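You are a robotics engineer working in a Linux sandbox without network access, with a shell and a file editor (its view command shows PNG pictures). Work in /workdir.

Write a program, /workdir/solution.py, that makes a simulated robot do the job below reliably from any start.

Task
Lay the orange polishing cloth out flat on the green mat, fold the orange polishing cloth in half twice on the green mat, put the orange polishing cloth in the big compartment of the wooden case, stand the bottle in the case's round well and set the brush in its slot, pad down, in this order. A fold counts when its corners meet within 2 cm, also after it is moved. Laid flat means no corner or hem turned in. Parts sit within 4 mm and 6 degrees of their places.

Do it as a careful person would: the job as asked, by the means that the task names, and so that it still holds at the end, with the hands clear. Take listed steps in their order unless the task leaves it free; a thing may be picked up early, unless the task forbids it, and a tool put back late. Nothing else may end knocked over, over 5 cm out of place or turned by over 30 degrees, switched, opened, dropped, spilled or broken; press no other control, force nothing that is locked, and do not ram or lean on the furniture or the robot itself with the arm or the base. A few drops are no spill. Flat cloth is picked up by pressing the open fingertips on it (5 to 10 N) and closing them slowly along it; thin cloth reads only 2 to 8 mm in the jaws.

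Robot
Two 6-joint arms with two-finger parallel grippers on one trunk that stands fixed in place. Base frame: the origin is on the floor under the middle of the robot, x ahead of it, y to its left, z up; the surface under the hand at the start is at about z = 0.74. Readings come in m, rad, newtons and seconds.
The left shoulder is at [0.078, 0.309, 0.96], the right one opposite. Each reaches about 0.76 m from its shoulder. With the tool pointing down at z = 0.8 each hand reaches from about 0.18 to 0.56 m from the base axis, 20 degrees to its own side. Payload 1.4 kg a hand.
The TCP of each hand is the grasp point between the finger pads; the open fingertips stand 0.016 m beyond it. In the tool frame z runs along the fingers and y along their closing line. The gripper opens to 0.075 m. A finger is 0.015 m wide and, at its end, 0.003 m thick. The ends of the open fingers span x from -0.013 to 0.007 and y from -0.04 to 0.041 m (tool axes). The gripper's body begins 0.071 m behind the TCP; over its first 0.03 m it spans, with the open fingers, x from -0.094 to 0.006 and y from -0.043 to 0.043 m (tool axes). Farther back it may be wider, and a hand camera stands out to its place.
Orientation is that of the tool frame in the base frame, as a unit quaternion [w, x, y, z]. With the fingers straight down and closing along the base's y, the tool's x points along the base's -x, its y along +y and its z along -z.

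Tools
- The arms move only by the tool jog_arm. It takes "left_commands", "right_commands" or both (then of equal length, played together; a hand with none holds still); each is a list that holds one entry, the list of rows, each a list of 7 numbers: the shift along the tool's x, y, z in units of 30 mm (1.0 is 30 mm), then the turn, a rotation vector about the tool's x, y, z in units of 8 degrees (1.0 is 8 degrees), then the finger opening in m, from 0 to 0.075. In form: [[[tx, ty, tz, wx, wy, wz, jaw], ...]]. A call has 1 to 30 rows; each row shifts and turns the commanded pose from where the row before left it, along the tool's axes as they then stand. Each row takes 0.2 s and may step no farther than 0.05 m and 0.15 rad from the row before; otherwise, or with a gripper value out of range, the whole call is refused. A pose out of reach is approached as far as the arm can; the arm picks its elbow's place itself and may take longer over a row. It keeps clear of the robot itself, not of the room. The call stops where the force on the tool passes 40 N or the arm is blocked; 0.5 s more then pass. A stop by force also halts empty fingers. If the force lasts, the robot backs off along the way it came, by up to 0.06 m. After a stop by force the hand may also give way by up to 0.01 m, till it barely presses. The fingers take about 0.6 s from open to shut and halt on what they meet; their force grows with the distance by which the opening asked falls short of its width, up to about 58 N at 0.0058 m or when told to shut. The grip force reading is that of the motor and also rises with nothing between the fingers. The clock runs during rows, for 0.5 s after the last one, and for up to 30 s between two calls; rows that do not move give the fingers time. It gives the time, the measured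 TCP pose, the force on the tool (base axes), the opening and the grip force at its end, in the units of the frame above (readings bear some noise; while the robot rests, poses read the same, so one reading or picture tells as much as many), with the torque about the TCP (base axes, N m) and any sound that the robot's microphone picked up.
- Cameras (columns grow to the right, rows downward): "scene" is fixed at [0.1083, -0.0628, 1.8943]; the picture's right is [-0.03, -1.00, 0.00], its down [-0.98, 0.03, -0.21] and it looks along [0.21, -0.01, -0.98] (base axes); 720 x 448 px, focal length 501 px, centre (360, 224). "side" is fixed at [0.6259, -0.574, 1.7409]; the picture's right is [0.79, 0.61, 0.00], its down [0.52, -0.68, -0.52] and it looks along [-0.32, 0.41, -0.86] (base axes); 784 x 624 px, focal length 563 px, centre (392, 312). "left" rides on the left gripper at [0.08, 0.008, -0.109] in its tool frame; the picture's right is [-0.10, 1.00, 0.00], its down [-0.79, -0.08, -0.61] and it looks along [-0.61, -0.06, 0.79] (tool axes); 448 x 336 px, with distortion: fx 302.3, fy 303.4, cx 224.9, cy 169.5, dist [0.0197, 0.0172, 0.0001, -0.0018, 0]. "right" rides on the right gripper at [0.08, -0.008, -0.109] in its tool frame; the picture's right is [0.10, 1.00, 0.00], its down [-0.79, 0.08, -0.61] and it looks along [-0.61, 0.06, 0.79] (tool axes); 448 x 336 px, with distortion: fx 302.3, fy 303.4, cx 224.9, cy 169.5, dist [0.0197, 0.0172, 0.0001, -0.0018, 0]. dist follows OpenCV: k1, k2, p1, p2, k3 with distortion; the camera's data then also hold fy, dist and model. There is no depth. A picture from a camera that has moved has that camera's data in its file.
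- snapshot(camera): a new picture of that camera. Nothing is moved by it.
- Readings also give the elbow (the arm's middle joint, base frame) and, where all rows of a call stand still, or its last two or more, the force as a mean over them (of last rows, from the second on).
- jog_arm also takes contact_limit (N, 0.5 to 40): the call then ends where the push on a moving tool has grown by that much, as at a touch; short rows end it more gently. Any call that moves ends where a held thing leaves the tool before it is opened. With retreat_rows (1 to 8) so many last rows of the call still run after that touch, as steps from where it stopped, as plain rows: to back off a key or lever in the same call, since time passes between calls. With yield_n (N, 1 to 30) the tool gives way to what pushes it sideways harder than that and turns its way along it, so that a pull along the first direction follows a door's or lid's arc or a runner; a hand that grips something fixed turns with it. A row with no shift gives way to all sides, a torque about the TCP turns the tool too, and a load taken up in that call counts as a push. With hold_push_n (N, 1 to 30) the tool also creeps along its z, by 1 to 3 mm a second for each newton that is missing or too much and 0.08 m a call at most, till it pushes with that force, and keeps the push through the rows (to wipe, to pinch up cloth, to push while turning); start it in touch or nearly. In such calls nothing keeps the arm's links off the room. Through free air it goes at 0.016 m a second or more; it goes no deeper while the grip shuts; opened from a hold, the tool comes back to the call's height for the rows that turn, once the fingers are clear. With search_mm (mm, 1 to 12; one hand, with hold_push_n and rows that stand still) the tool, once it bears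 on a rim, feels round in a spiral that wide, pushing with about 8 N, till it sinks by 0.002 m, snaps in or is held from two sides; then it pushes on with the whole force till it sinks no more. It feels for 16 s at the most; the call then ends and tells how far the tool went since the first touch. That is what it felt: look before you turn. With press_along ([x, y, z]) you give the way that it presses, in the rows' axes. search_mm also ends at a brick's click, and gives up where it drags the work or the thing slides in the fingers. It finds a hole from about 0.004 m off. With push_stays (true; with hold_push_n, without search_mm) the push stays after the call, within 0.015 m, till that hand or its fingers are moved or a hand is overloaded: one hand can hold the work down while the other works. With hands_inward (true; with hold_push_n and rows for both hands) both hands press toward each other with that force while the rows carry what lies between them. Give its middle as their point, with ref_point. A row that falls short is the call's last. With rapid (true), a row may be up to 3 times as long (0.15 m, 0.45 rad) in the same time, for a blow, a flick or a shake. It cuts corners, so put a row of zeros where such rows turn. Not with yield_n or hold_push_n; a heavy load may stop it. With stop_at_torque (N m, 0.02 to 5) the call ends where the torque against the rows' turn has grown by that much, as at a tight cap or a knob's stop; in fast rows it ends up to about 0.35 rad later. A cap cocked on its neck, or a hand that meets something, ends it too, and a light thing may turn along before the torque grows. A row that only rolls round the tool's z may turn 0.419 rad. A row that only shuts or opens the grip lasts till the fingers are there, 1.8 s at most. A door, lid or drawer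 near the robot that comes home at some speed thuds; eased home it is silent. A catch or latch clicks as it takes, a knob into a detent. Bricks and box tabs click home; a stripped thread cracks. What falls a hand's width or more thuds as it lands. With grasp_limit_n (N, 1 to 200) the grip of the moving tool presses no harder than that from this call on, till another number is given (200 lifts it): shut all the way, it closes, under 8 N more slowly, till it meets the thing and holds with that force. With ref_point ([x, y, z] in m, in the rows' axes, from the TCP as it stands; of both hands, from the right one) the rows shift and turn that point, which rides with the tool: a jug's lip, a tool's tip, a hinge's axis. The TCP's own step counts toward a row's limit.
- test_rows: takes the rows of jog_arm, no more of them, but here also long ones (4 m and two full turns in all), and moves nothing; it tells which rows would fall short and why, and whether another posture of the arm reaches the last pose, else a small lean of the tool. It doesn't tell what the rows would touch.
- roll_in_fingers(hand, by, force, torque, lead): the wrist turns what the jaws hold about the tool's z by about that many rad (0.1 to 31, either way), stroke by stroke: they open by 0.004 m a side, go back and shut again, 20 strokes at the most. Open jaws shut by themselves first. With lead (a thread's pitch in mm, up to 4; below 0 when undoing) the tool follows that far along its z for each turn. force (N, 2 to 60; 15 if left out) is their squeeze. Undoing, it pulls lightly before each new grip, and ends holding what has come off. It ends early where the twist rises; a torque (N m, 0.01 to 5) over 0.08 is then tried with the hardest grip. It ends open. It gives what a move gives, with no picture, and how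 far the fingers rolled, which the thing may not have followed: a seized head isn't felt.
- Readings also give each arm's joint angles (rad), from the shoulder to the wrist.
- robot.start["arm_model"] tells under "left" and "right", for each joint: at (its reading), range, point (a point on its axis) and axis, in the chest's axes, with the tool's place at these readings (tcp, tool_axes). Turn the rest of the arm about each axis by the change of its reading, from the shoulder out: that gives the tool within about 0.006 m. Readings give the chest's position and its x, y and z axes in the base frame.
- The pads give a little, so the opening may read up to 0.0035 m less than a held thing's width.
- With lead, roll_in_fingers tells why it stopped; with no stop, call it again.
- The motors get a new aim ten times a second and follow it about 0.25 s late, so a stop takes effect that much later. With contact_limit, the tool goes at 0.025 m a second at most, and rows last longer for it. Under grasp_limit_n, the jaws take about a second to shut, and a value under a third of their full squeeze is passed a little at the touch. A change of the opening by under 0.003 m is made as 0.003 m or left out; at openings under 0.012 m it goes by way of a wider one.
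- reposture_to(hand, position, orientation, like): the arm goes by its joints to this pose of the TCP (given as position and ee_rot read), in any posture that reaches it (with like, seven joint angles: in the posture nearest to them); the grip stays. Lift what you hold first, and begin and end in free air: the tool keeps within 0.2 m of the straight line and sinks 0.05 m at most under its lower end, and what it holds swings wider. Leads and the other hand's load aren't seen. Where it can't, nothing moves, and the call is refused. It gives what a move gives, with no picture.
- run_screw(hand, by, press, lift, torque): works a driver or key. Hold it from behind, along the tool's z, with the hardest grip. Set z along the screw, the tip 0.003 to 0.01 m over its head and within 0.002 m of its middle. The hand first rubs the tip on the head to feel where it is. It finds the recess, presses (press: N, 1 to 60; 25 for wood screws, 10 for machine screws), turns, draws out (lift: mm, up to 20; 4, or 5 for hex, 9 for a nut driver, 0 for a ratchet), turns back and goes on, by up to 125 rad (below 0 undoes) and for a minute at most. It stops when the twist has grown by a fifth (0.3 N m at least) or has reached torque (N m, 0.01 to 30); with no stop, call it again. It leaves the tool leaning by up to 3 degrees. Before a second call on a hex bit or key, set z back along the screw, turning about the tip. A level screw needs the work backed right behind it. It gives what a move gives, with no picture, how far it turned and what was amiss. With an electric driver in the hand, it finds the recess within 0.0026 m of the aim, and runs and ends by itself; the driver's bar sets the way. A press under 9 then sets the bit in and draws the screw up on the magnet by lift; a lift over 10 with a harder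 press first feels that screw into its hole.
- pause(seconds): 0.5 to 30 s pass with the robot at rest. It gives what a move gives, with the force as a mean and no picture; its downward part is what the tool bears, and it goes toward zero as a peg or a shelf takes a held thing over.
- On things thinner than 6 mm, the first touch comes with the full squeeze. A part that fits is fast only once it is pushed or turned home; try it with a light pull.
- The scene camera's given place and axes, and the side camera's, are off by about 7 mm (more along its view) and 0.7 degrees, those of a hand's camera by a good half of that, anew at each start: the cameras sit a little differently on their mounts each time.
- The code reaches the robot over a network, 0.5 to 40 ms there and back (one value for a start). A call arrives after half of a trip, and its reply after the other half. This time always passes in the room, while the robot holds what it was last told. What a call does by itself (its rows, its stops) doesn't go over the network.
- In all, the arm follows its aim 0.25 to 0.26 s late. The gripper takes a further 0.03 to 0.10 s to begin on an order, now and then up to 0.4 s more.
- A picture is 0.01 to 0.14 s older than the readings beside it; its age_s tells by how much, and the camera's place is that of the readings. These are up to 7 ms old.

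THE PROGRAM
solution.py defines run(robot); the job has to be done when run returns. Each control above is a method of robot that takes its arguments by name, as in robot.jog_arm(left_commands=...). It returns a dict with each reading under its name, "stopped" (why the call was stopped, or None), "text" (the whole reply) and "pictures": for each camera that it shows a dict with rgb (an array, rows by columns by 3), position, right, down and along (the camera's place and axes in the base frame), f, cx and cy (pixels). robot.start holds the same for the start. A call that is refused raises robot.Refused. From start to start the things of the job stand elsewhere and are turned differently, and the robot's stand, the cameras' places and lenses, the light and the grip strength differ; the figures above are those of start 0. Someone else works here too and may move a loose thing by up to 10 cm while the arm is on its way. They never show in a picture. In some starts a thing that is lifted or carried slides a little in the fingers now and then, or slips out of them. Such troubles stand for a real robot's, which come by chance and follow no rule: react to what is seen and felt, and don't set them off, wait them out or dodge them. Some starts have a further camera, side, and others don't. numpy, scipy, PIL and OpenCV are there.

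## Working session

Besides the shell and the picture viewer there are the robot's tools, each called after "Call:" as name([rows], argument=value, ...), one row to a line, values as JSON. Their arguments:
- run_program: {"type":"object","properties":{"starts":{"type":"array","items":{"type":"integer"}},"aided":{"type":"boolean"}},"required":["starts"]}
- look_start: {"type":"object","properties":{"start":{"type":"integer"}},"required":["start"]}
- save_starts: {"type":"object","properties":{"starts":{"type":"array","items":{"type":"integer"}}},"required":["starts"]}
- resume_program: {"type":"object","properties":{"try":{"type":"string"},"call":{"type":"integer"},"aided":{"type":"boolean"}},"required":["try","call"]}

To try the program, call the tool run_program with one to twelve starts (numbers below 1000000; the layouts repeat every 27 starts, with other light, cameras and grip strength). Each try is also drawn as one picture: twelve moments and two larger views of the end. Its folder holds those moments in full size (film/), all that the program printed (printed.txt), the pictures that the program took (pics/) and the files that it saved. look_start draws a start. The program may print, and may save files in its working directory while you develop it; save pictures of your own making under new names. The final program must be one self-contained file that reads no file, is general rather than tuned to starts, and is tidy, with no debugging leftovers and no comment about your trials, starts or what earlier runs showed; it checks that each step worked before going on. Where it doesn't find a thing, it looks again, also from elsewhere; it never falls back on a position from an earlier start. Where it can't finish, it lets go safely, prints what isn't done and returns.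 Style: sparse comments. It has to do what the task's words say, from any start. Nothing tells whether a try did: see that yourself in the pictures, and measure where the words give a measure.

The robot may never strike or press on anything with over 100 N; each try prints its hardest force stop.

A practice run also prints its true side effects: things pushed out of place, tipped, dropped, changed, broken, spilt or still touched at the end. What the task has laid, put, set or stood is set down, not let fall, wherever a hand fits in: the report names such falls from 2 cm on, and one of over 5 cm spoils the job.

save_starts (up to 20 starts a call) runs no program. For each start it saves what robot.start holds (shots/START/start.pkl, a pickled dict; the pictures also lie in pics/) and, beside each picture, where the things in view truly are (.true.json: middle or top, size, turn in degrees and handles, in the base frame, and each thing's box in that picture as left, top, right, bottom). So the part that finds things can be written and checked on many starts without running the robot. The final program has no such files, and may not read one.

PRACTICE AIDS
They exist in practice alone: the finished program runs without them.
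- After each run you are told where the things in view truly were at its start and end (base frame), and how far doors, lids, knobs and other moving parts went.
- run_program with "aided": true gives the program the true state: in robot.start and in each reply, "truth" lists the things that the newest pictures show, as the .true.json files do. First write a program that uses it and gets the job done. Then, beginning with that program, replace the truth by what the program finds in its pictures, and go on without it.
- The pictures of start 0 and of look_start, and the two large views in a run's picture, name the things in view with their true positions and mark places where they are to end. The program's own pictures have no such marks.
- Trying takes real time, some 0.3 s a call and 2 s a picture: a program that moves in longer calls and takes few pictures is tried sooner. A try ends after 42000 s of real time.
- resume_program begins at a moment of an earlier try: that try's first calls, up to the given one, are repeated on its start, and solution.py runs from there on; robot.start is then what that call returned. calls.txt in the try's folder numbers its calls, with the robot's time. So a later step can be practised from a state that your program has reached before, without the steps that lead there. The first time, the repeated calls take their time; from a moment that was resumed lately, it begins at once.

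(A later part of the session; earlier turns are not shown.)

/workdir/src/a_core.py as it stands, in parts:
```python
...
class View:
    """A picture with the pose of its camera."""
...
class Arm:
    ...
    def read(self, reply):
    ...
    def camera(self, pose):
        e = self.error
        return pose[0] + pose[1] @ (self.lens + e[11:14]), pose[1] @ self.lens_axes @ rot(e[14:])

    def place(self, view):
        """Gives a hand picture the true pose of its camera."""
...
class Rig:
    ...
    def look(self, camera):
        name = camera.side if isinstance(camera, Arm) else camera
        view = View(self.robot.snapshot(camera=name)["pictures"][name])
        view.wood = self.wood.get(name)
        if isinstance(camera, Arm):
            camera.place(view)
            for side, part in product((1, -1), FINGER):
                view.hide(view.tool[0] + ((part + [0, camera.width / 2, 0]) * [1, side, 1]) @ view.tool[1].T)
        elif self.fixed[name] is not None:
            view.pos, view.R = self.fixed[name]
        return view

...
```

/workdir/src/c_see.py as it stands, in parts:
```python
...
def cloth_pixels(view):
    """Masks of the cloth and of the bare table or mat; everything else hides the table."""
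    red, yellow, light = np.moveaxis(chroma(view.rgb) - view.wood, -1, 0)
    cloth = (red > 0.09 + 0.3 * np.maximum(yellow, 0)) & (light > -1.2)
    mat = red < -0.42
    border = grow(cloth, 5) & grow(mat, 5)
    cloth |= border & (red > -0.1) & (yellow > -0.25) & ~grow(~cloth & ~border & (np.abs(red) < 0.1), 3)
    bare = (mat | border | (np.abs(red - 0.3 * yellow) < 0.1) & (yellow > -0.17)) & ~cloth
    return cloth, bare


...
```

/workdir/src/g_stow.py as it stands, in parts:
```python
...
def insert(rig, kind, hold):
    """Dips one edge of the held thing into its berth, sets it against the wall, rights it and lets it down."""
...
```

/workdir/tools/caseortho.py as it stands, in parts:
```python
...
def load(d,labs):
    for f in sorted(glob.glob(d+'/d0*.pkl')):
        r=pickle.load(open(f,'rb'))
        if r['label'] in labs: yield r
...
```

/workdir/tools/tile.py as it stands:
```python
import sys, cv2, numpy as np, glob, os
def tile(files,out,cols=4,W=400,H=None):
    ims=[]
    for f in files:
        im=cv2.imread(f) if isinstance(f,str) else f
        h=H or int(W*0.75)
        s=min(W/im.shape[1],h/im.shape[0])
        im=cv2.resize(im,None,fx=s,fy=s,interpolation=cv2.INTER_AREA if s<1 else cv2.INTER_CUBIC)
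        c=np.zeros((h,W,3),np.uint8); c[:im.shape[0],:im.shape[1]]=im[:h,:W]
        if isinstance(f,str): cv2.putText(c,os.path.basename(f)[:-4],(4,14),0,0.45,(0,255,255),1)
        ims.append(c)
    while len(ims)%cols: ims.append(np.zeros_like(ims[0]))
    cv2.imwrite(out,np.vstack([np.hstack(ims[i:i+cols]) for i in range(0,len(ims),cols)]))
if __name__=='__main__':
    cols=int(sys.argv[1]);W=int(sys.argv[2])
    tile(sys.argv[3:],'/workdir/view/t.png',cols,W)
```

```bash
cd /workdir && cat src/e_fold.py src/dev.py
```

```text
# ---------------------------------------------------------------- folding and packing the cloth

STRIP, SQUARE = (SIDE / 2, SIDE), (SIDE / 2, SIDE / 2)


def unmoved(rig, arm, shape):
    """Whether the hand's camera still finds the cloth where the survey did."""
    view = rig.look(arm)
    cloth, bare = (view.sample(mask, shape.grid.points(0.004)) > 0.5 for mask in cloth_pixels(view))
    depth = ndi.distance_transform_edt(shape.mask) - ndi.distance_transform_edt(~shape.mask)
    depth *= shape.grid.step
    wrong = bare & (depth > 0.012) | cloth & (depth < -0.012) & (depth > -0.03)
    print('   unmoved', arm.side, int(wrong.sum() * shape.grid.step ** 2 * 1e6))  # DEV
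    return wrong.sum() * shape.grid.step ** 2 < 0.0005


def gather(rig, shape, spots, yaw, ridge, gap, push, least=0.0, floor=0.0):
    """Pinches up a ridge of the cloth at each arm's spot; `yaw` is the cloth's own."""
    places = {arm: (xy, pinch_tool(rig, arm, xy, yaw + ridge, 0.3, least, rig.home(rig.other(arm))))
              for arm, xy in spots.items()}
    if any(R is None for _, R in places.values()):
        print('   no tool')  # DEV
        return False
    for arm, (_, R) in places.items():
        arm.body = wrap(yaw - facing(R))
        print('   tool %s yaw %.2f tilt %.2f' % (arm.side, facing(R), np.arccos(-R[2, 2])))  # DEV
    if not hover(rig, places, gap) or not all(unmoved(rig, arm, shape) for arm in places):
        return False
    if pinch(rig, places, gap, push, floor, 8):
        return True
    iron(rig, places, gap)
    return False


def fold_once(rig, shape):
    """Both hands lift the cloth by its middle line and lay it down with one half on the other."""
    centre, yaw, _ = shape.misfit((SIDE, SIDE))
    spots = {arm: centre + arm.sign * way(yaw + np.pi / 2) * (SIDE / 2 - 0.014) for arm in rig.arms}
    if not gather(rig, shape, spots, yaw, np.pi / 2, GAP, 7.0, 0.15):
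        return False
    say(rig, 'pinched1')  # DEV
    span, manner = SIDE - 0.022, dict(inward=0, speed=0.1, least=0.2)
    sweep(rig, span, [(rig.mat.local(centre)[0], 0.125), (0.06, 0.125)], rest=3, **manner)
    say(rig, 'hang1', True)  # DEV
    sweep(rig, span, [(0.0, 0.075), (-0.07, 0.012)], **manner)
    for arm in rig.arms:
        arm.holding = 0.0
    rig.grip(rig.arms, 0.03, 3)
    sweep(rig, span, [(-0.09, 0.02), (-0.1, 0.07)], **manner)
    return True


def set_down(rig, arm, xy, along, floor):
    """Opens on the crease and lays it over forwards."""
    arm.holding = 0.0
    rig.grip([arm], 0.03, 3)
    yaw = facing(arm.aim[1])
    carry(rig, {arm: [[*(xy + 0.015 * along), floor + 0.02, yaw], [*(xy + 0.025 * along), floor + 0.08, yaw]]},
          speed=0.1, least=0)


def fold_twice(rig, shape):
    """One hand does the same across the strip, drawing it towards the case."""
    mat, (centre, yaw, _) = rig.mat, shape.misfit(STRIP)
    arm = rig.left if centre[1] > -0.04 else rig.right
    if not gather(rig, shape, {arm: centre}, yaw, 0, OPEN, 12.0):
        return False
    say(rig, 'pinched2')  # DEV
    yaw, x = mat.yaw - arm.body, -0.03
    carry(rig, {arm: [[*centre, 0.115, yaw], [*mat.point(x, -0.055), 0.115, yaw]]}, speed=0.1, least=0, rest=2)
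    say(rig, 'hang2', True)  # DEV
    carry(rig, {arm: [[*mat.point(x, 0.0), 0.07, yaw], [*mat.point(x, 0.07), 0.018, yaw], [*mat.point(x, 0.09), 0.012, yaw]]},
          speed=0.1, least=0)
    say(rig, 'down2')  # DEV
    set_down(rig, arm, mat.point(x, 0.09), mat.R[:2, 1], 0.0)
    return True


def pack(rig, shape):
    """Takes the folded cloth by its crease and draws it over the case's wall into the big compartment."""
    arm, case = rig.left, rig.case
    centre, yaw, _ = shape.misfit(SQUARE)
    along = way(yaw + np.pi / 2)
    crease = centre + along * np.percentile((shape.ring - centre) @ along, 90)
    if not gather(rig, shape, {arm: crease - 0.012 * along}, yaw, 0, 0.055, 8.0):
        return False
    say(rig, 'pinched3', True)  # DEV
    yaw = wrap(heading(case.R[:, 0]), np.pi) - arm.body
    end = case.point(BAY + [0, 0.042])
    path = [(tip(arm)[:2], 0.04), (case.point((0, -0.15)), 0.075), (case.point((0, 0.0)), 0.085),
            (case.point(BAY + [0, 0.02]), 0.045), (end, FLOOR + 0.012)]
    carry(rig, {arm: [[*xy, height, yaw] for xy, height in path[:3]]}, speed=0.1, least=0)
    say(rig, 'over3', True)  # DEV
    carry(rig, {arm: [[*xy, height, yaw] for xy, height in path[3:]]}, speed=0.1, least=0)
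    say(rig, 'down3')  # DEV
    set_down(rig, arm, end, case.R[:2, 1], FLOOR)
    return True


# ---- DEV
import pickle, base64, time as _time
np.set_printoptions(precision=3, suppress=True, linewidth=170)
import builtins
def print(*a, **k):
    with open('log.txt', 'a') as f: builtins.print(*a, file=f, **k)
LIMIT = 600
class Spy:
    def __init__(s, robot):
        s.r = robot; s.start = robot.start; s.Refused = robot.Refused; s.truth = {}; s.n = 0; s.t = 0
        s.note(robot.start)
    def note(s, r):
        for x in r.get('truth', []): s.truth[x['name']] = x
        s.t = r.get('time', s.t)
    def __getattr__(s, k):
        def f(**kw):
            if s.t > LIMIT: raise Failed('dev limit')
            r = getattr(s.r, k)(**kw); s.n += 1; s.note(r)
            if k == 'jog_arm':
                for l in r['text'].split('\n'):
                    if 'out of reach' in l: print('   !', s.n, l[:170])
                if r['stopped'] and 'contact_limit' not in kw: print('   ! stopped', s.n, r['stopped'])
            return r
        return f
def tru(rig, P):
    P = np.array(P, float); m = np.array(rig.robot.truth['green mat']['top'])
    P[..., :2] = (P[..., :2] - m[:2]) @ rig.mat.R[:2, :2].T + rig.mat.centre
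    return P
def own(rig): return tru(rig, rig.robot.truth['orange polishing cloth']['own_corners'])
def mm(v): return np.round(np.asarray(v) * 1000).astype(int).tolist()
_states = {}
def checkpoint(rig, **extra):
    _states[rig.robot.n] = dict(mat=(rig.mat.centre, rig.mat.yaw), fixed=rig.fixed, wood=rig.wood, obstacles=rig.obstacles, extra=extra, truth=dict(rig.robot.truth),
        arms=[(a.error, a.command, a.jaw, a.holding, a.body) for a in rig.arms])
    pickle.dump(_states, open('state.pkl', 'wb'))
def say(rig, what, look=False, **extra):
    if look: keep(rig, what, rig.overview()[::-1])
    checkpoint(rig, **extra)
    t = rig.robot.truth.get('orange polishing cloth')
    if t is None or what in ('over', 'stowed', 'cal'): print('[%d %.0fs] %s' % (rig.robot.n, rig.robot.t, what)); return
    print('[%d %.0fs] %s open %.2f top %d' % (rig.robot.n, rig.robot.t, what, t['lies_open'], 1000 * (t['top_z'] - TABLE)),
          str(mm(own(rig) - at(rig.mat.centre))).replace(' ', ''), 'w', mm([a.width * 10 for a in rig.arms]))
    if t['top_z'] < 0.7: raise Failed('fell')
def begin(robot):
    rig = Rig(Spy(robot))
    if RESUME:
        n, s = pickle.loads(base64.b64decode(RESUME))
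        rig.mat = Mat(*s['mat']); rig.fixed = s['fixed']; rig.robot.n = n
        rig.robot.truth = {**s['truth'], **rig.robot.truth}
        for a, z in zip(rig.arms, s['arms']): a.error, a.command, a.jaw, a.holding, a.body = z
        rig.wood, rig.obstacles = s['wood'], s['obstacles']
        rig.extra = s['extra']
    else:
        rig.calibrate(); say(rig, 'cal')
    return rig
def run(robot):
    try: main(robot)
    except Exception:
        import traceback; print('EXC', traceback.format_exc().strip().split('\n')[-1], [(f.name, f.lineno) for f in traceback.extract_tb(__import__('sys').exc_info()[2])][1:-2])
_data = []
def keep(rig, label, views, **extra):
    t = rig.robot.truth.get('orange polishing cloth')
    _data.append(dict(label=label, n=rig.robot.n, views=[dict(v.__dict__) for v in views], mat=(rig.mat.centre, rig.mat.yaw), own=own(rig) if t else None,
                      truth=dict(rig.robot.truth), tips=[tip(a) if a.holding else None for a in rig.arms], **extra))
    pickle.dump(_data[-1], open('d%03d.pkl' % len(_data), 'wb'))
def tell(rig, what, thing, view=None):
    name = {'Bottle': 'cleaner bottle', 'Brush': 'record brush', 'Case': 'wooden case'}[type(thing).__name__]
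    t = rig.robot.truth.get(name)
    if view is not None: keep(rig, what, [view], thing=(type(thing).__name__, thing.p, thing.R))
    if t is None: print('  [%d] %s %s' % (rig.robot.n, what, name), mm(thing.p), 's%.2f' % thing.score); return
    c = thing.p + thing.R[:, 2] * {'Bottle': 0.049, 'Brush': 0.015, 'Case': 0.018}[type(thing).__name__]
    T = tru(rig, t['centre'])
    cs = rig.robot.truth.get('wooden case')
    print('  [%d] %-9s %-6s err %s s%.2f tilt %.1f/%s yaw %.1f/%s' % (rig.robot.n, what, name.split()[-1], np.round((c - T) * 1000, 1), thing.score, np.degrees(np.arccos(min(1, thing.R[2, 2]))), t['tilt'],
          np.degrees(heading(thing.R[:, 0]) - rig.mat.yaw), t['yaw'] + 90), 'in case', mm(np.array(t['centre']) - [*cs['centre'][:2], TABLE]) if cs else '')
```

```bash
cd /workdir && ls runs/035_start8/ runs/035_start8/pics | head -40; cat src/f_things.py
```

```text
runs/035_start8/:
calls.txt
d001.pkl
film
film.png
log.txt
pics
printed.txt
solution.py
state.pkl

runs/035_start8/pics:
167_side.json
167_side.png
169_scene.json
169_scene.png
170_side.json
170_side.png
171_left.json
171_left.png
173_scene.json
173_scene.png
174_side.json
174_side.png
176_left.json
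176_left.png


# ---------------------------------------------------------------- seeing the case, the bottle and the brush

TRAY, FLOOR, FRAME, RIM = 0.005, 0.010, 0.0205, 0.031
WELL, SLOT, BAY = np.array([0.0555, -0.0855]), np.array([-0.0275, -0.0855]), np.array([0.0, 0.03])
TRAY_CENTRE, TRAY_HALF = np.array([0.0, 0.042]), np.array([0.0975, 0.1675])


def circle(radius, z, centre=(0, 0), count=24):
    a = np.linspace(0, 2 * np.pi, count + 1)
    return np.c_[centre[0] + radius * np.cos(a), centre[1] + radius * np.sin(a), np.full(len(a), z)]


def frame(half, z, centre=(0, 0)):
    signs = np.array([(1, 1), (-1, 1), (-1, -1), (1, -1), (1, 1)])
    return np.c_[signs * half + centre, np.full(5, z)]


def segments(line):
    return np.stack([line[:-1], line[1:]], 1)


def turned_to(edges, eye, side):
    """The edges of a level ring whose inner (1) or outer (-1) side faces the eye."""
    return edges[side * cross(edges[:, 1] - edges[:, 0], eye - edges[:, 0]) > 0]


def silhouette(points, eye):
    hull = ConvexHull(points)
    front = hull.equations @ np.r_[eye, 1] > 0
    face, corner = np.nonzero(front[:, None] & ~front[hull.neighbors])
    return points[np.stack([hull.simplices[face, corner - 1], hull.simplices[face, corner - 2]], 1)]


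class Thing:
    """A rigid thing of known shape, whose pose is found by laying its edges on those in pictures."""
    spacing = 0.003

    def __init__(self, p, R=np.eye(3)):
        self.p, self.R = np.array(p, float), R
        self.score = self.faintest = self.cover = self.sunk = 0.0

    def point(self, xy):
        return (self.p + self.R[:, :2] @ xy)[:2]

    def local(self, xy):
        return (np.asarray(xy)[:2] - self.p[:2]) @ self.R[:2, :2]

    def contrast(self, step):
        return np.linalg.norm(step, axis=2)

    def probes(self, view, pixels):
        eye = (view.pos - self.p) @ self.R
        ends = self.edges(eye)
        run = np.r_[0, np.cumsum(np.linalg.norm(ends[:, 1] - ends[:, 0], axis=1))]
        marks = np.arange(self.spacing / 2, run[-1], self.spacing)
        i = np.searchsorted(run, marks) - 1
        along = unit(ends[i, 1] - ends[i, 0])
        P = ends[i, 0] + along * (marks - run[i])[:, None]
        across = unit(np.cross(along, P - eye)) * np.linalg.norm(P - eye, axis=1, keepdims=True) * pixels / view.K[0, 0]
        weight = np.linalg.norm(np.cross(along, unit(P - eye)), axis=1) * (P[:, 2] >= self.sunk)
        return np.vstack([P + across, P - across]), weight / weight.sum()

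    def fit(self, view, shift, turn=0.0, rise=0.0, tilt=0.0):
        """Searches round the present pose, drawing ever closer round the best of many trials."""
        random = np.random.default_rng(0)
        doubt, moved = np.array([shift, shift, rise, tilt, tilt, turn]), np.zeros(6)
        spread = np.diag(doubt)
        for pixels in (2.0,) * 4 + (1.4,) * 3 + (1.0,) * 4:
            trials = np.vstack([np.zeros(6), random.normal(size=(400, 6)) @ spread])
            p, R = self.p + trials[:, :3], Rotation.from_rotvec(trials[:, 3:]).as_matrix() @ self.R
            probes, weight = self.probes(view, pixels)
            seen = view.sample(view.tones(pixels), p[:, None] + probes @ R.transpose(0, 2, 1), np.nan)
            step = self.contrast(seen[:, :len(weight)] - seen[:, len(weight):])
            step = step / (step + 0.25)
            self.cover = np.isfinite(step[0]) @ weight
            cost = 0.004 * (self.cover + 0.01) * (((moved + trials) / (doubt + 1e-9)) ** 2).sum(1)
            best = np.argsort(cost - np.nan_to_num(step, nan=0.3) @ weight)[:16]
            self.p, self.R, moved = p[best[0]], R[best[0]], moved + trials[best[0]]
            spread = np.linalg.qr(np.vstack([(trials[best] - trials[best[0]]) / 5, 0.3 * spread]))[1]
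        shown = np.isfinite(step[best[0]]) & (weight > 0)
        self.score = self.faintest = 0.0
        if weight[shown].sum() > 0.05:
            self.score = np.average(step[best[0], shown], weights=weight[shown])
            self.faintest = np.percentile(np.nan_to_num(step[best[0], weight > 0], nan=0.3), 15)
        return self

    def colour(self, view, points):
        """The median colour, as against the table's, at these points."""
        return np.median(view.sample(chroma(view.rgb) - view.wood, (self.p + points @ self.R.T)[None])[0], 0)


class Case(Thing):
    spacing = 0.004

    def contrast(self, step):
        return np.maximum(step @ [-0.6, -0.3, -0.7], 0)

    def edges(self, eye):
        bay, floor = (segments(frame((0.083, 0.083), z, BAY)) for z in (RIM, FLOOR))
        top, foot = (segments(frame((0.091, 0.121), z)) for z in (RIM, TRAY))
        small = frame((0.083, 0.0275), RIM, (0, WELL[1])), frame((0.049, 0.016), FRAME, SLOT), circle(0.0177, RIM, WELL)
        return np.vstack([bay, turned_to(floor, eye, 1), turned_to(top, eye, 1), turned_to(foot, eye, -1),
                          *map(segments, small)])


class Bottle(Thing):
    name, handle, gap, mouth = "bottle", 0.058, OPEN, RIM
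    toe, lean, play = np.array([-0.017, 0, 0]), np.array([0, -0.2, 0]), np.array([0.0032, 0, 0])
    body = np.vstack([circle(r, z) for r, z in ((0.0145, 0), (0.01675, 0.002), (0.01675, 0.0667), (0.0095, 0.0775))])
    cap = np.vstack([circle(0.01025, 0.0775), circle(0.01025, 0.0985)])
    bulk = np.vstack([body, cap])

    def edges(self, eye):
        rings = np.vstack([segments(circle(0.017, z)) for z in (0.0156, 0.0512, 0.059)])
        in_sight = (rings[:, 0, :2] * (eye - rings[:, 0])[:, :2]).sum(1) > 0
        return np.vstack([silhouette(self.body, eye), silhouette(self.cap, eye), rings[in_sight]])

    def shows(self, view):
        band = circle(0.017, 0.055)
        band = band[(band[:, :2] * unit((view.pos - self.p) @ self.R)[:2]).sum(1).argsort()[-7:]]
        print('      band', self.colour(view, band), '%.2f %.2f' % (self.score, self.faintest))  # DEV
        return self.score > 0.47 and self.colour(view, band)[1] < -0.7


class Brush(Thing):
    name, handle, gap, mouth = "brush", 0.029, 0.05, FRAME
    toe, lean, play = np.array([-0.048, -0.015, 0]), np.array([0.2, -0.2, 0]), np.array([0.006, 0.0035, 0])
    bulk = np.vstack([frame(half, z) for half, z in (
        ((0.048, 0.015), 0), ((0.0465, 0.015), 0.026), ((0.0465, 0.0124), 0.029), ((0.044, 0.01), 0.0302))])

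    def edges(self, eye):
        return np.vstack([silhouette(self.bulk, eye), turned_to(segments(frame((0.0475, 0.0143), 0.006)), eye, -1)])

    def shows(self, view):
        red, yellow, light = self.colour(view, np.linspace((-0.04, 0, 0.03), (0.04, 0, 0.03), 9))
        print('      back %.2f %.2f %.2f  %.2f %.2f' % (red, yellow, light, self.score, self.faintest))  # DEV
        return self.score > 0.5 and self.faintest > 0.25 and abs(red - 0.3 * yellow) < 0.12 and yellow > -0.2


def patches(grid, mask, size, rim, count):
    """The likeliest places and yaws of a rectangle that is filled by the mask and stands apart from the rest of it."""
    kernel = Grid((0, 0), int((norm(size) / 2 + rim) / grid.step + 1) * grid.step, grid.step)
    yaws, scores = np.arange(-np.pi / 2, np.pi / 2, np.pi / 36), []
    for yaw in yaws:
        over = (np.abs(kernel.xy @ rot([0, 0, yaw])[:2, :2]) - np.array(size) / 2).max(-1)
        inner, outer = over < 0, (over > 0) & (over < rim)
        scores.append(cv2.filter2D(mask.astype(np.float32), -1, inner / inner.sum() - outer / outer.sum()))
    best = np.max(scores, 0)
    peaks = np.argwhere((best == ndi.maximum_filter(best, 9)) & (best > 0))
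    peaks = sorted(map(tuple, peaks), key=lambda c: -best[c])[:count]
    return [(grid.xy[c], yaws[np.argmax([s[c] for s in scores])], best[c]) for c in peaks]


def plan_view(rig, view, height):
    grid = Grid(rig.mat.point(0, 0.25), 0.52, 0.004)
    return grid, np.moveaxis(view.sample(chroma(view.rgb) - view.wood, grid.points(height), np.nan), -1, 0)


def support(rig, xy):
    """The height at which a thing stands at this place."""
    local = rig.case.local(xy)
    if norm(local - WELL) < 0.006 or (np.abs(local - SLOT) < 0.006).all() or (np.abs(local - BAY) < 0.075).all():
        return FLOOR
    return TRAY if (np.abs(local - TRAY_CENTRE) < TRAY_HALF).all() else 0.0


def find_case(rig, views):
    found = []
    for view in views:
        grid, (red, yellow, light) = plan_view(rig, view, FRAME)
        felt = (light < -0.55) & (red > -0.4) | (red > 0.15)
        found += [Case(at(xy), rot([0, 0, yaw + flip])).fit(view, 0.005, 0.03) for flip in (0, np.pi)
                  for xy, yaw, fill in patches(grid, felt, (0.182, 0.242), 0.016, 2) if fill > 0.35]
    return max((c for c in found if c.cover > 0.7 and c.score > 0.36), key=lambda c: c.score, default=None)


def find_brush(rig, view):
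    grid, (red, yellow, light) = plan_view(rig, view, 0.03)
    even = ndi.morphological_gradient(np.nan_to_num(light), 2) < 0.15
    wood = (np.abs(red - 0.3 * yellow) < 0.1) & (yellow > -0.15) & (light > -0.6)
    return [Brush(at(xy, support(rig, xy)), rot([0, 0, yaw])).fit(view, 0.004, 0.06)
            for xy, yaw, fill in patches(grid, wood * (0.6 + 0.4 * even), (0.094, 0.028), 0.012, 6) if fill > 0.1]


def find_bottle(rig, view):
    grid, (red, yellow, light) = plan_view(rig, view, 0.062)
    blue = np.nan_to_num(np.clip(np.minimum(-red, -yellow) / 0.15 - 1.5, 0, 1.5) * (light > -0.8))
    return [Bottle(at(xy, support(rig, xy))).fit(view, 0.007)
            for xy, _, fill in patches(grid, blue, (0.025, 0.025), 0.012, 4) if fill > 0.15]
```

```bash
cd /workdir && cat src/g_stow.py; cat tools/side.py tools/raw.py
```

```text
# ---------------------------------------------------------------- stowing the bottle and the brush

def inspect(rig, arm, point, height=0.15):
    """A picture from the hand, taken as steeply over the point as the arm can."""
    for tilt in np.arange(-0.1, 1.0, 0.05):
        R = tool(arm.bearing(point), tilt)
        sight, p = R @ unit([-0.42, 0, 1]), point - R @ arm.lens
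        pose = p + sight * (TABLE + height - (p + R @ POINT)[2]) / sight[2], R
        if arm.margin(pose) > 0.1 and clear(rig, pose):
            break
    rig.swing({arm: pose})
    return rig.look(arm)


def vantages(rig):
    """Ever new sets of pictures: from the fixed cameras, then from the hand at several places."""
    for spot in (None, None, (0, 0.3), (0, 0.5), (0.15, 0.55), (0.15, 0.3), None):
        if spot is None:
            rig.park()
            yield rig.overview() + [rig.look(rig.left)]
        else:
            yield [inspect(rig, rig.left, at(rig.mat.point(*spot)), 0.22)]


def locate_case(rig):
    for views in vantages(rig):
        rig.case = find_case(rig, views)
        if rig.case:
            rig.obstacles = [(rig.case.point(TRAY_CENTRE), np.abs(rig.case.R[:2, :2]) @ TRAY_HALF, 0.035)]
            return views
    raise Failed("the case is not to be seen")


def locate(rig, kind):
    """The thing as the hand's camera shows it from close by."""
    find = find_bottle if kind is Bottle else find_brush
    for views in chain([locate_case(rig)], vantages(rig)):
        found = sorted((t for view in views for t in find(rig, view)), key=lambda t: -t.score - t.faintest)
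        for thing in found[:2]:
            tell(rig, 'coarse', thing)  # DEV
            view = inspect(rig, rig.left, thing.p + thing.R[:, 2] * 0.03)
            thing.fit(view, 0.006, 0.06)
            tell(rig, 'close', thing, view)  # DEV
            if thing.shows(view) or thing.fit(view, 0.005, 0.1, 0.005, 0.12).shows(view):
                return thing
    raise Failed("the %s is not to be seen" % kind.name)


def settle(rig, arm, pose, within, **options):
    """Goes to the pose and makes up for what the soft joints leave."""
    if not rig.move({arm: pose}, rest=1, **options):
        return False
    for _ in range(4):
        (p, R), miss = arm.aim, pose[0] - arm.pose[0]
        if norm(miss * [1, 1, 0.4]) < within or norm(miss) > 0.008:
            break
        rig.move({arm: (p + 0.8 * miss, R)}, rest=1)
    print('     settle', _, np.round((pose[0] - arm.pose[0]) * 1000, 1))  # DEV
    return norm(pose[0] - arm.pose[0]) < 0.005


def holding(thing, hold):
    """The tool's pose for this pose of the thing; `hold` is the tool's pose in the thing's frame."""
    return thing.p + thing.R @ hold[0], thing.R @ hold[1]


def hold_of(thing, pose):
    return thing.R.T @ (pose[0] - thing.p), thing.R.T @ pose[1]


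def held(kind, hold, pose):
    R = pose[1] @ hold[1].T
    return kind(pose[0] - R @ hold[0], R)


def raised(pose, height):
    return pose[0] + UP * height, pose[1]


def upright(rig, kind, xy, height):
    yaw = rig.left.bearing(xy) if kind is Bottle else wrap(heading(rig.case.R[:, 0]), np.pi)
    return kind(at(xy, height), rot([0, 0, yaw]))


def berth(rig, kind, height=FLOOR):
    return upright(rig, kind, rig.case.point(WELL if kind is Bottle else SLOT), height)


def route(rig, thing, detour):
    """Poses on the way to the berth; the detour leads low round the case instead of over the cloth."""
    kind, (x, y) = type(thing), rig.case.local(thing.p)
    if detour and kind is Bottle and (y > 0.135 or x > 0.11):
        stops = [(x, y, 0.022), (0.128, min(y, 0.25), 0.022), (0.128, WELL[1], 0.022), (0.128, WELL[1], 0.046)]
        stops = [upright(rig, kind, rig.case.point(stop[:2]), stop[2]) for stop in stops]
        return stops + [berth(rig, kind, 0.046)]
    return [kind(at(thing.p, 0.06), thing.R), berth(rig, kind, 0.06), berth(rig, kind, 0.046)]


def plan_grasp(rig, thing):
    """A hold, and a route, that the arm can keep from end to end."""
    arm, kind = rig.left, type(thing)
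    ahead = way(arm.bearing(thing.p))
    if kind is Bottle:
        side = unit(np.cross(thing.R[:, 2], np.r_[ahead, 0]))
        thing.R = np.c_[np.cross(side, thing.R[:, 2]), side, thing.R[:, 2]]
    elif thing.R[:2, 0] @ ahead < 0:
        thing.R = thing.R @ rot([0, 0, np.pi])
    for detour, most in ((True, 0.75), (False, 1.0)):
        stops = route(rig, thing, detour)
        for tilt in np.arange(0.3, most, 0.05):
            hold = UP * kind.handle, tool(0, tilt)
            if min(arm.margin(holding(t, hold)) for t in [thing, berth(rig, kind), *stops]) > 0.13:
                print('   tilt', tilt, detour)  # DEV
                return hold, detour
    raise Failed("the %s is out of reach" % kind.name)


def pick(rig, thing, hold):
    """Grips the thing, making sure on the way that it is still there; returns the hold as it came out."""
    arm = rig.left
    for back, go in ((0.075, rig.swing), (0.03, rig.move)):
        p, R = holding(thing, hold)
        go({arm: (p - R[:, 2] * back, R)}, jaw=thing.gap, rest=1)
        view = rig.look(arm)
        thing.fit(view, 0.004, 0.03 * isinstance(thing, Brush))
        tell(rig, 'near', thing, view)  # DEV
        if not thing.shows(view):
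            return None
    if not settle(rig, arm, holding(thing, hold), 0.0015, speed=0.06):
        return None
    rig.grip([arm], 0, 2, grasp_limit_n=25)
    print('   width', arm.width, arm.grip)  # DEV
    view = rig.look(arm)
    thing.fit(view, 0.002, 0.02 * isinstance(thing, Brush))
    tell(rig, 'gripped', thing, view)  # DEV
    if not (0.026 < arm.width < 0.036 and thing.shows(view)):
        return None
    arm.holding = 0.02
    return hold_of(thing, arm.pose)


def review(rig, kind, hold):
    """Looks at the held thing over its berth: corrects the case's pose and returns the hold as it now is."""
    view = rig.look(rig.left)
    tell(rig, 'expected', held(kind, hold, view.tool))  # DEV
    near, far = (held(kind, hold, view.tool).fit(view, 0.001 * k, 0.01 * (kind is Brush), 0.004 * k, 0.03 * k)
                 for k in (1, 3))
    thing = far if far.score > near.score + 0.08 else near
    tell(rig, 'carried', thing, view)  # DEV
    view.hide(thing.p + thing.bulk @ thing.R.T)
    rig.case.fit(view, 0.003, 0.005)
    tell(rig, 'case', rig.case)  # DEV
    return hold_of(thing, view.tool) if thing.shows(view) and rig.case.score > 0.3 else None


def leaning(goal, shift, height, roll, pitch):
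    """The thing over its berth, its toe dipped and shifted towards the nearest walls."""
    R = goal.R @ rot(goal.lean * [0, pitch, 0]) @ rot(goal.lean * [roll, 0, 0])
    toe = goal.p + goal.R @ (goal.toe - goal.play * shift) + UP * (goal.mouth - FLOOR + height)
    return type(goal)(toe - R @ goal.toe, R)


def insert(rig, kind, hold):
    """Dips one edge of the held thing into its berth, sets it against the wall, rights it and lets it down."""
    arm, goal, depth = rig.left, berth(rig, kind), kind.mouth - FLOOR
    above, entered = (-1, 0.003, 1, 1, 0), (0, -0.01, 0, 0, 1.2)
    settle(rig, arm, holding(leaning(goal, *above[:4]), hold), 0.001, speed=0.08)
    slack = (arm.aim[0] - arm.pose[0]) * [1, 1, 0]

    def follow(*path):
        steps = []
        for *stage, push in np.vstack([np.linspace(a, b, 4)[1:] for a, b in zip(path, path[1:])]):
            p, R = holding(leaning(goal, *stage), hold)
            steps.append((arm.pressing((p + slack * stage[3], R), push, -hold[0] @ hold[1]), 0))
        rig.send({arm: steps + steps[-1:]})
        print('      path', np.round(1000 * (held(kind, hold, arm.pose).p - goal.p), 1), arm.force)  # DEV
        return held(kind, hold, arm.pose).p[2] - goal.p[2]

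    return (follow(above, (-1, -0.005, 1, 1, 1.2), (0.75, -0.006, 1, 1, 1.2), (0.65, -0.007, 0, 1, 1.2),
                   (0.5, -0.009, 0, 0.3, 1.2), entered) < depth - 0.004
            and follow(entered, (-0.35, -depth - 0.004, 0, 0, 1.5)) < 0.004)


def withdraw(rig, kind):
    arm = rig.left
    arm.holding = 0.0
    rig.grip([arm], 0.041, 2, grasp_limit_n=200)
    rig.move({arm: raised(arm.pose, 0.03)}, speed=0.08)
    here = tip(arm)
    rig.move({arm: reach(rig, arm, here[:2], 0.13, facing(arm.aim[1]), np.arccos(-arm.aim[1][2, 2]))}, jaw=kind.gap)


def is_stowed(rig, kind):
    view = inspect(rig, rig.left, berth(rig, kind, 0.04).p)
    thing = berth(rig, kind)
    thing.sunk = kind.mouth - FLOOR
    shown = thing.fit(view, 0.004, 0.03 * (kind is Brush)).shows(view)
    tell(rig, 'end', thing, view)  # DEV
    view.hide(thing.p + thing.bulk @ thing.R.T)
    rig.case.fit(view, 0.004, 0.01)
    tell(rig, 'case', rig.case)  # DEV
    goal = berth(rig, kind)
    print('      off', np.round(1000 * (thing.p - goal.p), 1))  # DEV
    return shown and norm(thing.p - goal.p) < 0.0035 and (kind is Bottle or norm(thing.R[:, 0] - goal.R[:, 0]) < 0.07)


def stow(rig, kind):
    arm = rig.left
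    for _ in range(8):
        thing = locate(rig, kind)
        if norm(thing.p - berth(rig, kind).p) < 0.008 and is_stowed(rig, kind):
            return
        hold, detour = plan_grasp(rig, thing)
        try:
            hold = pick(rig, thing, hold)
            if hold:
                stops = route(rig, thing, detour)
                rig.move({arm: [holding(stop, hold) for stop in stops]}, speed=0.13, rest=1)
                say(rig, 'over')  # DEV
                for _ in range(3):
                    seen = review(rig, kind, hold)
                    if seen and insert(rig, kind, seen):
                        break
                    rig.move({arm: holding(berth(rig, kind, 0.046), seen or hold)}, speed=0.08, rest=1)
                else:
                    back = [holding(stop, seen or hold) for stop in stops[::-1] + [thing]]
                    rig.move({arm: back}, speed=0.13, rest=1)
        except Slipped:
            print('SLIPPED')  # DEV
            hold = None
        withdraw(rig, kind)
        if hold and is_stowed(rig, kind):
            say(rig, 'stowed')  # DEV
            return
    raise Failed("the %s would not go into its place" % kind.name)
import sys,glob,pickle,os,numpy as np,cv2
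sys.path.insert(0,'/workdir/tools')
from drawshape import mkview, Mat, at
# side.py cols W run [run..] : kept overview pictures, cropped round the mat
cols,W=int(sys.argv[1]),int(sys.argv[2]);ims=[];V=int(os.environ.get('V',0));H=float(os.environ.get('H',0.25))
labs=os.environ.get('L');labs=labs and labs.split(',')
for d in sys.argv[3:]:
    for f in sorted(glob.glob(d+'/d[0-9]*.pkl')):
        r=pickle.load(open(f,'rb'))
        if labs and r['label'].split()[0] not in labs: continue
        v=mkview(r['views'][min(V,len(r['views'])-1)])
        if v.rgb.shape[0]==336 and not labs: continue
        c=at(r['mat'][0]+[0,float(os.environ.get('Y',0))],0.04);u=v.project(c[None])[0];h=H*v.K[0,0]/np.linalg.norm(c-v.pos)
        M=np.array([[W/2/h,0,W/2-u[0]*W/2/h],[0,W/2/h,W/2-u[1]*W/2/h]])
        im=cv2.warpAffine(v.rgb,M,(W,W),flags=cv2.INTER_CUBIC)[...,::-1].copy()
        cv2.putText(im,'%s %s %d'%(d.rstrip('/').split('start')[-1],r['label'],r['n']),(3,12),0,0.42,(255,255,255),1)
        ims.append(im)
if os.environ.get('S'): a,b=os.environ['S'].split(':');ims=ims[int(a):int(b)]
cols=min(cols,len(ims))
while len(ims)%cols: ims.append(np.zeros_like(ims[0]))
cv2.imwrite('/workdir/view/t.png',np.vstack([np.hstack(ims[i:i+cols]) for i in range(0,len(ims),cols)]))
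import sys,glob,pickle,os,numpy as np,cv2
# raw.py run labels(comma) cols W [first last] : hand pictures, cropped round the fingers
d,labs,cols,W=sys.argv[1],sys.argv[2].split(','),int(sys.argv[3]),int(sys.argv[4])
ims=[]
for f in sorted(glob.glob(d+'/d0*.pkl')+glob.glob(d+'/d1*.pkl')):
    r=pickle.load(open(f,'rb'))
    if r['label'] in labs:
        im=r['views'][0]['rgb']
        if os.environ.get('CROP','1')=='1' and im.shape[0]==336: im=im[40:250,105:345]
        im=cv2.resize(im,(W,int(W*im.shape[0]/im.shape[1])),interpolation=cv2.INTER_CUBIC)[...,::-1].copy()
        cv2.putText(im,'%s %d'%(r['label'],r['n']),(3,12),0,0.4,(255,255,255),1)
        ims.append(im)
if len(sys.argv)>5: ims=ims[int(sys.argv[5]):int(sys.argv[6])]
while len(ims)%cols: ims.append(np.zeros_like(ims[0]))
cv2.imwrite('/workdir/view/t.png',np.vstack([np.hstack(ims[i:i+cols]) for i in range(0,len(ims),cols)]))
```

View /workdir/runs/035_start8/pics/176_left.png

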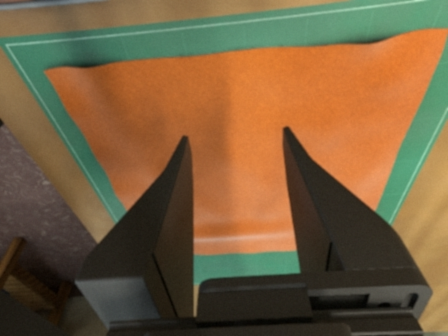

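```bash
cd /workdir && cat runs/035_start8/calls.txt | tail -12 | cut -c1-150; cat tools/drawshape.py | head -30; cat tools/build.py
```

```text
135 224.8 s jog_arm
136 224.9 s snapshot
137 224.9 s snapshot
138 225.9 s jog_arm
139 225.9 s snapshot
140 226.0 s snapshot
141 226.0 s snapshot
142 232.3 s jog_arm
143 232.4 s snapshot
144 232.4 s snapshot
145 236.3 s jog_arm
146 236.4 s snapshot
import sys,pickle,glob,json,os
sys.path.insert(0,'/workdir/tools')
from tile import tile
src=''.join(open(f'/workdir/src/{p}.py').read() for p in os.environ.get('PARTS','a_core b_hands c_see').split())
exec(compile(src,'all','exec'))
def mkview(d):
    v=View.__new__(View);v.__dict__.update(d);return v
def draw(sh,view,own=None,text='',W=300,n=4,half=None):
    g=sh.grid
    im=np.ascontiguousarray(view.sample(view.rgb,g.points())[::-1,::-1,::-1].astype(np.uint8))
    N=len(im)-1
    px=lambda p:tuple(int(round(16*x)) for x in (N-g.cell(p))[::-1])
    if sh.area>=0.001:
        for p,s in zip(sh.ring[::2],sh.sure[::2]): cv2.circle(im,px(p),0,(255,255,255) if s else (255,0,0),-1,8,4)
    if own is not None:
        for p in own: cv2.circle(im,px(p),40,(0,0,0) if p[2]<0.745 else (255,0,255),-1,8,4)
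    for c in sh.corners[:n]:
        for u in c.sides: cv2.line(im,px(c.xy),px(c.xy+u*0.02),(0,255,255),1,8,4)
        cv2.putText(im,'%.1f'%c.cost,tuple(x//16 for x in px(c.xy-c.inward*0.015)),0,0.42,(255,255,0),1)
    if half and sh.area>=0.001:
        h=int(half/g.step);u,v=[int(np.clip(x//16,h,N-h)) for x in px(sh.centre)];im=im[v-h:v+h,u-h:u+h]
    im=cv2.resize(im,(W,W),interpolation=cv2.INTER_AREA if len(im)>W else cv2.INTER_CUBIC)
    cv2.putText(im,text,(3,12),0,0.42,(0,255,255),1)
    return im
if __name__=='__main__':
    ims=[]
    for s in range(24):
        d=pickle.load(open(f'/workdir/shots/{s}/start.pkl','rb'))
        t={x['name']:x for x in json.load(open(f'/workdir/shots/{s}/pics/000_scene.true.json'))['things']}
        m=Mat(t['green mat']['top'][:2],0.0);vs=[View(d['pictures'][c]) for c in ('scene','side')]
import sys,pickle,base64,glob
# build.py part part ... [@run:n]
res='None';parts=[]
for a in sys.argv[1:]:
    if a[0]=='@':
        d,n=a[1:].split(':');n=int(n)
        res=repr(base64.b64encode(pickle.dumps((n,pickle.load(open(f'/workdir/runs/{d}/state.pkl','rb'))[n]))))
    else: parts.append(a)
s=''.join(open(f'/workdir/src/{p}.py').read() for p in parts)
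if 'dev' in parts: s+='\nRESUME = '+res+'\n'
compile(s,'solution.py','exec')
open('/workdir/solution.py','w').write(s)
```

```bash
cd /workdir && cat > /tmp/t.py <<'E'
import sys; sys.path.insert(0,'/workdir/tools')
from drawshape import *
from PIL import Image
st=pickle.load(open('/workdir/runs/035_start8/state.pkl','rb')); s=st[max(st)]
j=json.load(open('/workdir/runs/035_start8/pics/176_left.json')); j['rgb']=np.array(Image.open('/workdir/runs/035_start8/pics/176_left.png').convert('RGB'))
v=View(j); v.wood=s['wood']['left']
c,b=cloth_pixels(v)
im=v.rgb.copy(); im[c]=(255,0,0); im[b]=(0,0,255)
cv2.imwrite('/workdir/view/t.png',np.hstack([v.rgb,im])[...,::-1])
E
python3 /tmp/t.py
```

```text
(no output)
```

View /workdir/view/t.png

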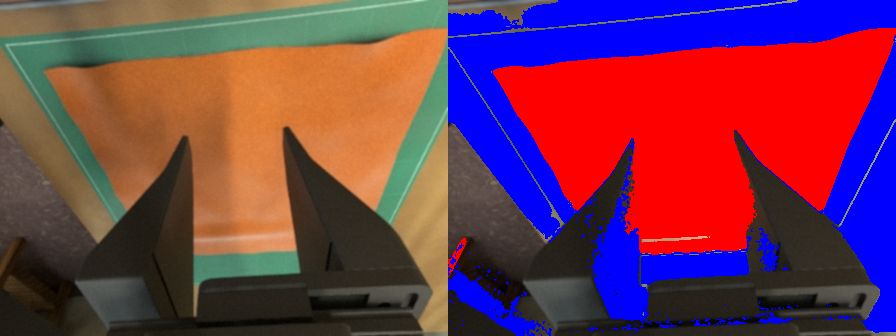

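```bash
cd /workdir && python3 - <<'E'
import re
p='src/c_see.py'; s=open(p).read()
s=s.replace("    return cloth, bare\n","    return cloth & (view.hidden == 0), bare & (view.hidden == 0)\n")
open(p,'w').write(s)
p='src/a_core.py'; s=open(p).read()
s=s.replace("""            camera.place(view)
            for side, part""","""            camera.place(view)
            view.hidden[262:, 70:] = 1
            for side, part""")
open(p,'w').write(s)
E
python3 tools/build.py a_core b_hands c_see d_spread e_fold f_things g_stow dev exp22 @027_start8:137
```

```text
(no output)
```

Call:
resume_program(try="runs/027_start8", call=137, aided=true)

```text
start 8: the program ran to its end; ended at 337 s after 69 calls; force stops 0; side effects: none; picture: runs/036_start8/film.png
truly, at the start (base frame, m): orange polishing cloth middle [0.462, -0.385, 0.754], its own corners [[0.44, -0.281, 0.741], [0.469, -0.356, 0.741], [0.56, -0.476, 0.741], [0.374, -0.395, 0.741]], 35% lying open; green mat top [0.425, -0.055, 0.74], turned -90.0 degrees; big compartment of the wooden case top [0.385, 0.298, 0.75], turned -90.0 degrees; cleaner bottle middle [0.453, 0.543, 0.789], turned -13.0 degrees; record brush middle [0.349, 0.432, 0.76], turned -81.0 degrees; cleaning job tray middle [0.385, 0.31, 0.747], turned -90.0 degrees; wooden case middle [0.385, 0.268, 0.758], turned -90.0 degrees
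truly, at the end (base frame, m): orange polishing cloth middle [0.386, 0.312, 0.755], its own corners [[0.439, 0.228, 0.751], [0.451, 0.27, 0.751], [0.439, 0.26, 0.754], [0.44, 0.258, 0.752]], 29% lying open; green mat top [0.425, -0.055, 0.74], turned -90.0 degrees; big compartment of the wooden case top [0.385, 0.298, 0.75], turned -90.0 degrees; cleaner bottle middle [0.453, 0.543, 0.789], turned -13.0 degrees; record brush middle [0.349, 0.432, 0.76], turned -81.0 degrees; cleaning job tray middle [0.385, 0.31, 0.747], turned -90.0 degrees; wooden case middle [0.385, 0.268, 0.758], turned -90.0 degrees; channel one fader middle [0.384, -0.697, 0.789], slid to 0.0 (shut 0.0, open 0.07); channel two fader middle [0.381, -0.728, 0.789], slid to 0.008 (shut 0.0, open 0.07); channel three fader middle [0.366, -0.755, 0.789], slid to 0.004 (shut 0.0, open 0.07); channel four fader middle [0.351, -0.781, 0.789], slid to 0.0 (shut 0.0, open 0.07); channel five fader middle [0.347, -0.812, 0.789], slid to 0.008 (shut 0.0, open 0.07)
truly, parts that move: channel one fader slides from 0 (shut) to 70 (open) mm: 0 at the start, 0 to 0 on the way, 0 at the end; channel two fader slides from 0 (shut) to 70 (open) mm: 8 at the start, 8 to 8 on the way, 8 at the end; channel three fader slides from 0 (shut) to 70 (open) mm: 4 at the start, 4 to 4 on the way, 4 at the end; channel four fader slides from 0 (shut) to 70 (open) mm: 0 at the start, 0 to 0 on the way, 0 at the end; channel five fader slides from 0 (shut) to 70 (open) mm: 8 at the start, 8 to 8 on the way, 8 at the end
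```

```bash
cd /workdir && cat runs/036_start8/log.txt | cut -c1-170; H=0.3 Y=0.1 python3 tools/side.py 4 330 runs/036_start8
```

```text
[144 233s] free area 1.02 stray 6 open 0.99 top 7 [[-131,159,3],[122,157,1],[120,-95,1],[-133,-92,1]] w [0, 0]
[144 233s]   stretch misfit 4 moves 10 open 0.99 top 7 [[-131,159,3],[122,157,1],[120,-95,1],[-133,-92,1]] w [0, 0]
[144 233s] FLAT open 0.99 top 7 [[-131,159,3],[122,157,1],[120,-95,1],[-133,-92,1]] w [0, 0]
   tool left yaw -1.58 tilt 0.15
   tool right yaw 1.56 tilt 0.15
   unmoved left 0
   unmoved right 0
[151 251s] pinched1 open 0.85 top 28 [[-111,162,2],[105,150,1],[91,-103,1],[-115,-94,1]] w [19, 19]
[154 254s] hang1 open 0.12 top 142 [[61,166,14],[65,159,18],[48,-83,22],[40,-87,15]] w [19, 19]
[163 271s] ONCE open 0.51 top 12 [[37,162,1],[38,157,3],[31,-96,1],[35,-94,1]] w [295, 304]
   strip misfit 6
   tool left yaw -0.02 tilt 0.00
   unmoved left 0
   ! stopped 170 stopped in row 6 (left hand): the held thing left the tool; the commanded pose is now the measured one
[172 288s] pinched2 open 0.42 top 36 [[33,149,1],[41,120,1],[32,-58,2],[36,-61,1]] w [25, 304]
[175 291s] hang2 open 0.12 top 148 [[40,-20,1],[38,-38,24],[42,-48,28],[39,-48,19]] w [25, 304]
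[176 294s] down2 open 0.21 top 39 [[29,12,1],[27,1,5],[36,-2,15],[35,-4,16]] w [25, 304]
[184 308s] TWICE open 0.24 top 40 [[29,12,1],[27,-1,4],[36,-4,15],[35,-6,16]] w [301, 304]
   square misfit 17
   tool left yaw 0.03 tilt 0.00
   unmoved left 0
[194 324s] pinched3 open 0.20 top 47 [[21,16,1],[25,23,1],[26,20,5],[26,17,5]] w [71, 304]
[197 327s] over3 open 0.19 top 115 [[18,235,27],[23,281,22],[19,266,33],[17,265,33]] w [71, 304]
[198 329s] down3 open 0.24 top 60 [[14,284,11],[26,326,11],[15,315,14],[15,314,12]] w [71, 304]
[206 337s] PACKED open 0.29 top 49 [[14,283,11],[26,325,11],[14,315,14],[15,313,12]] w [301, 304]
```

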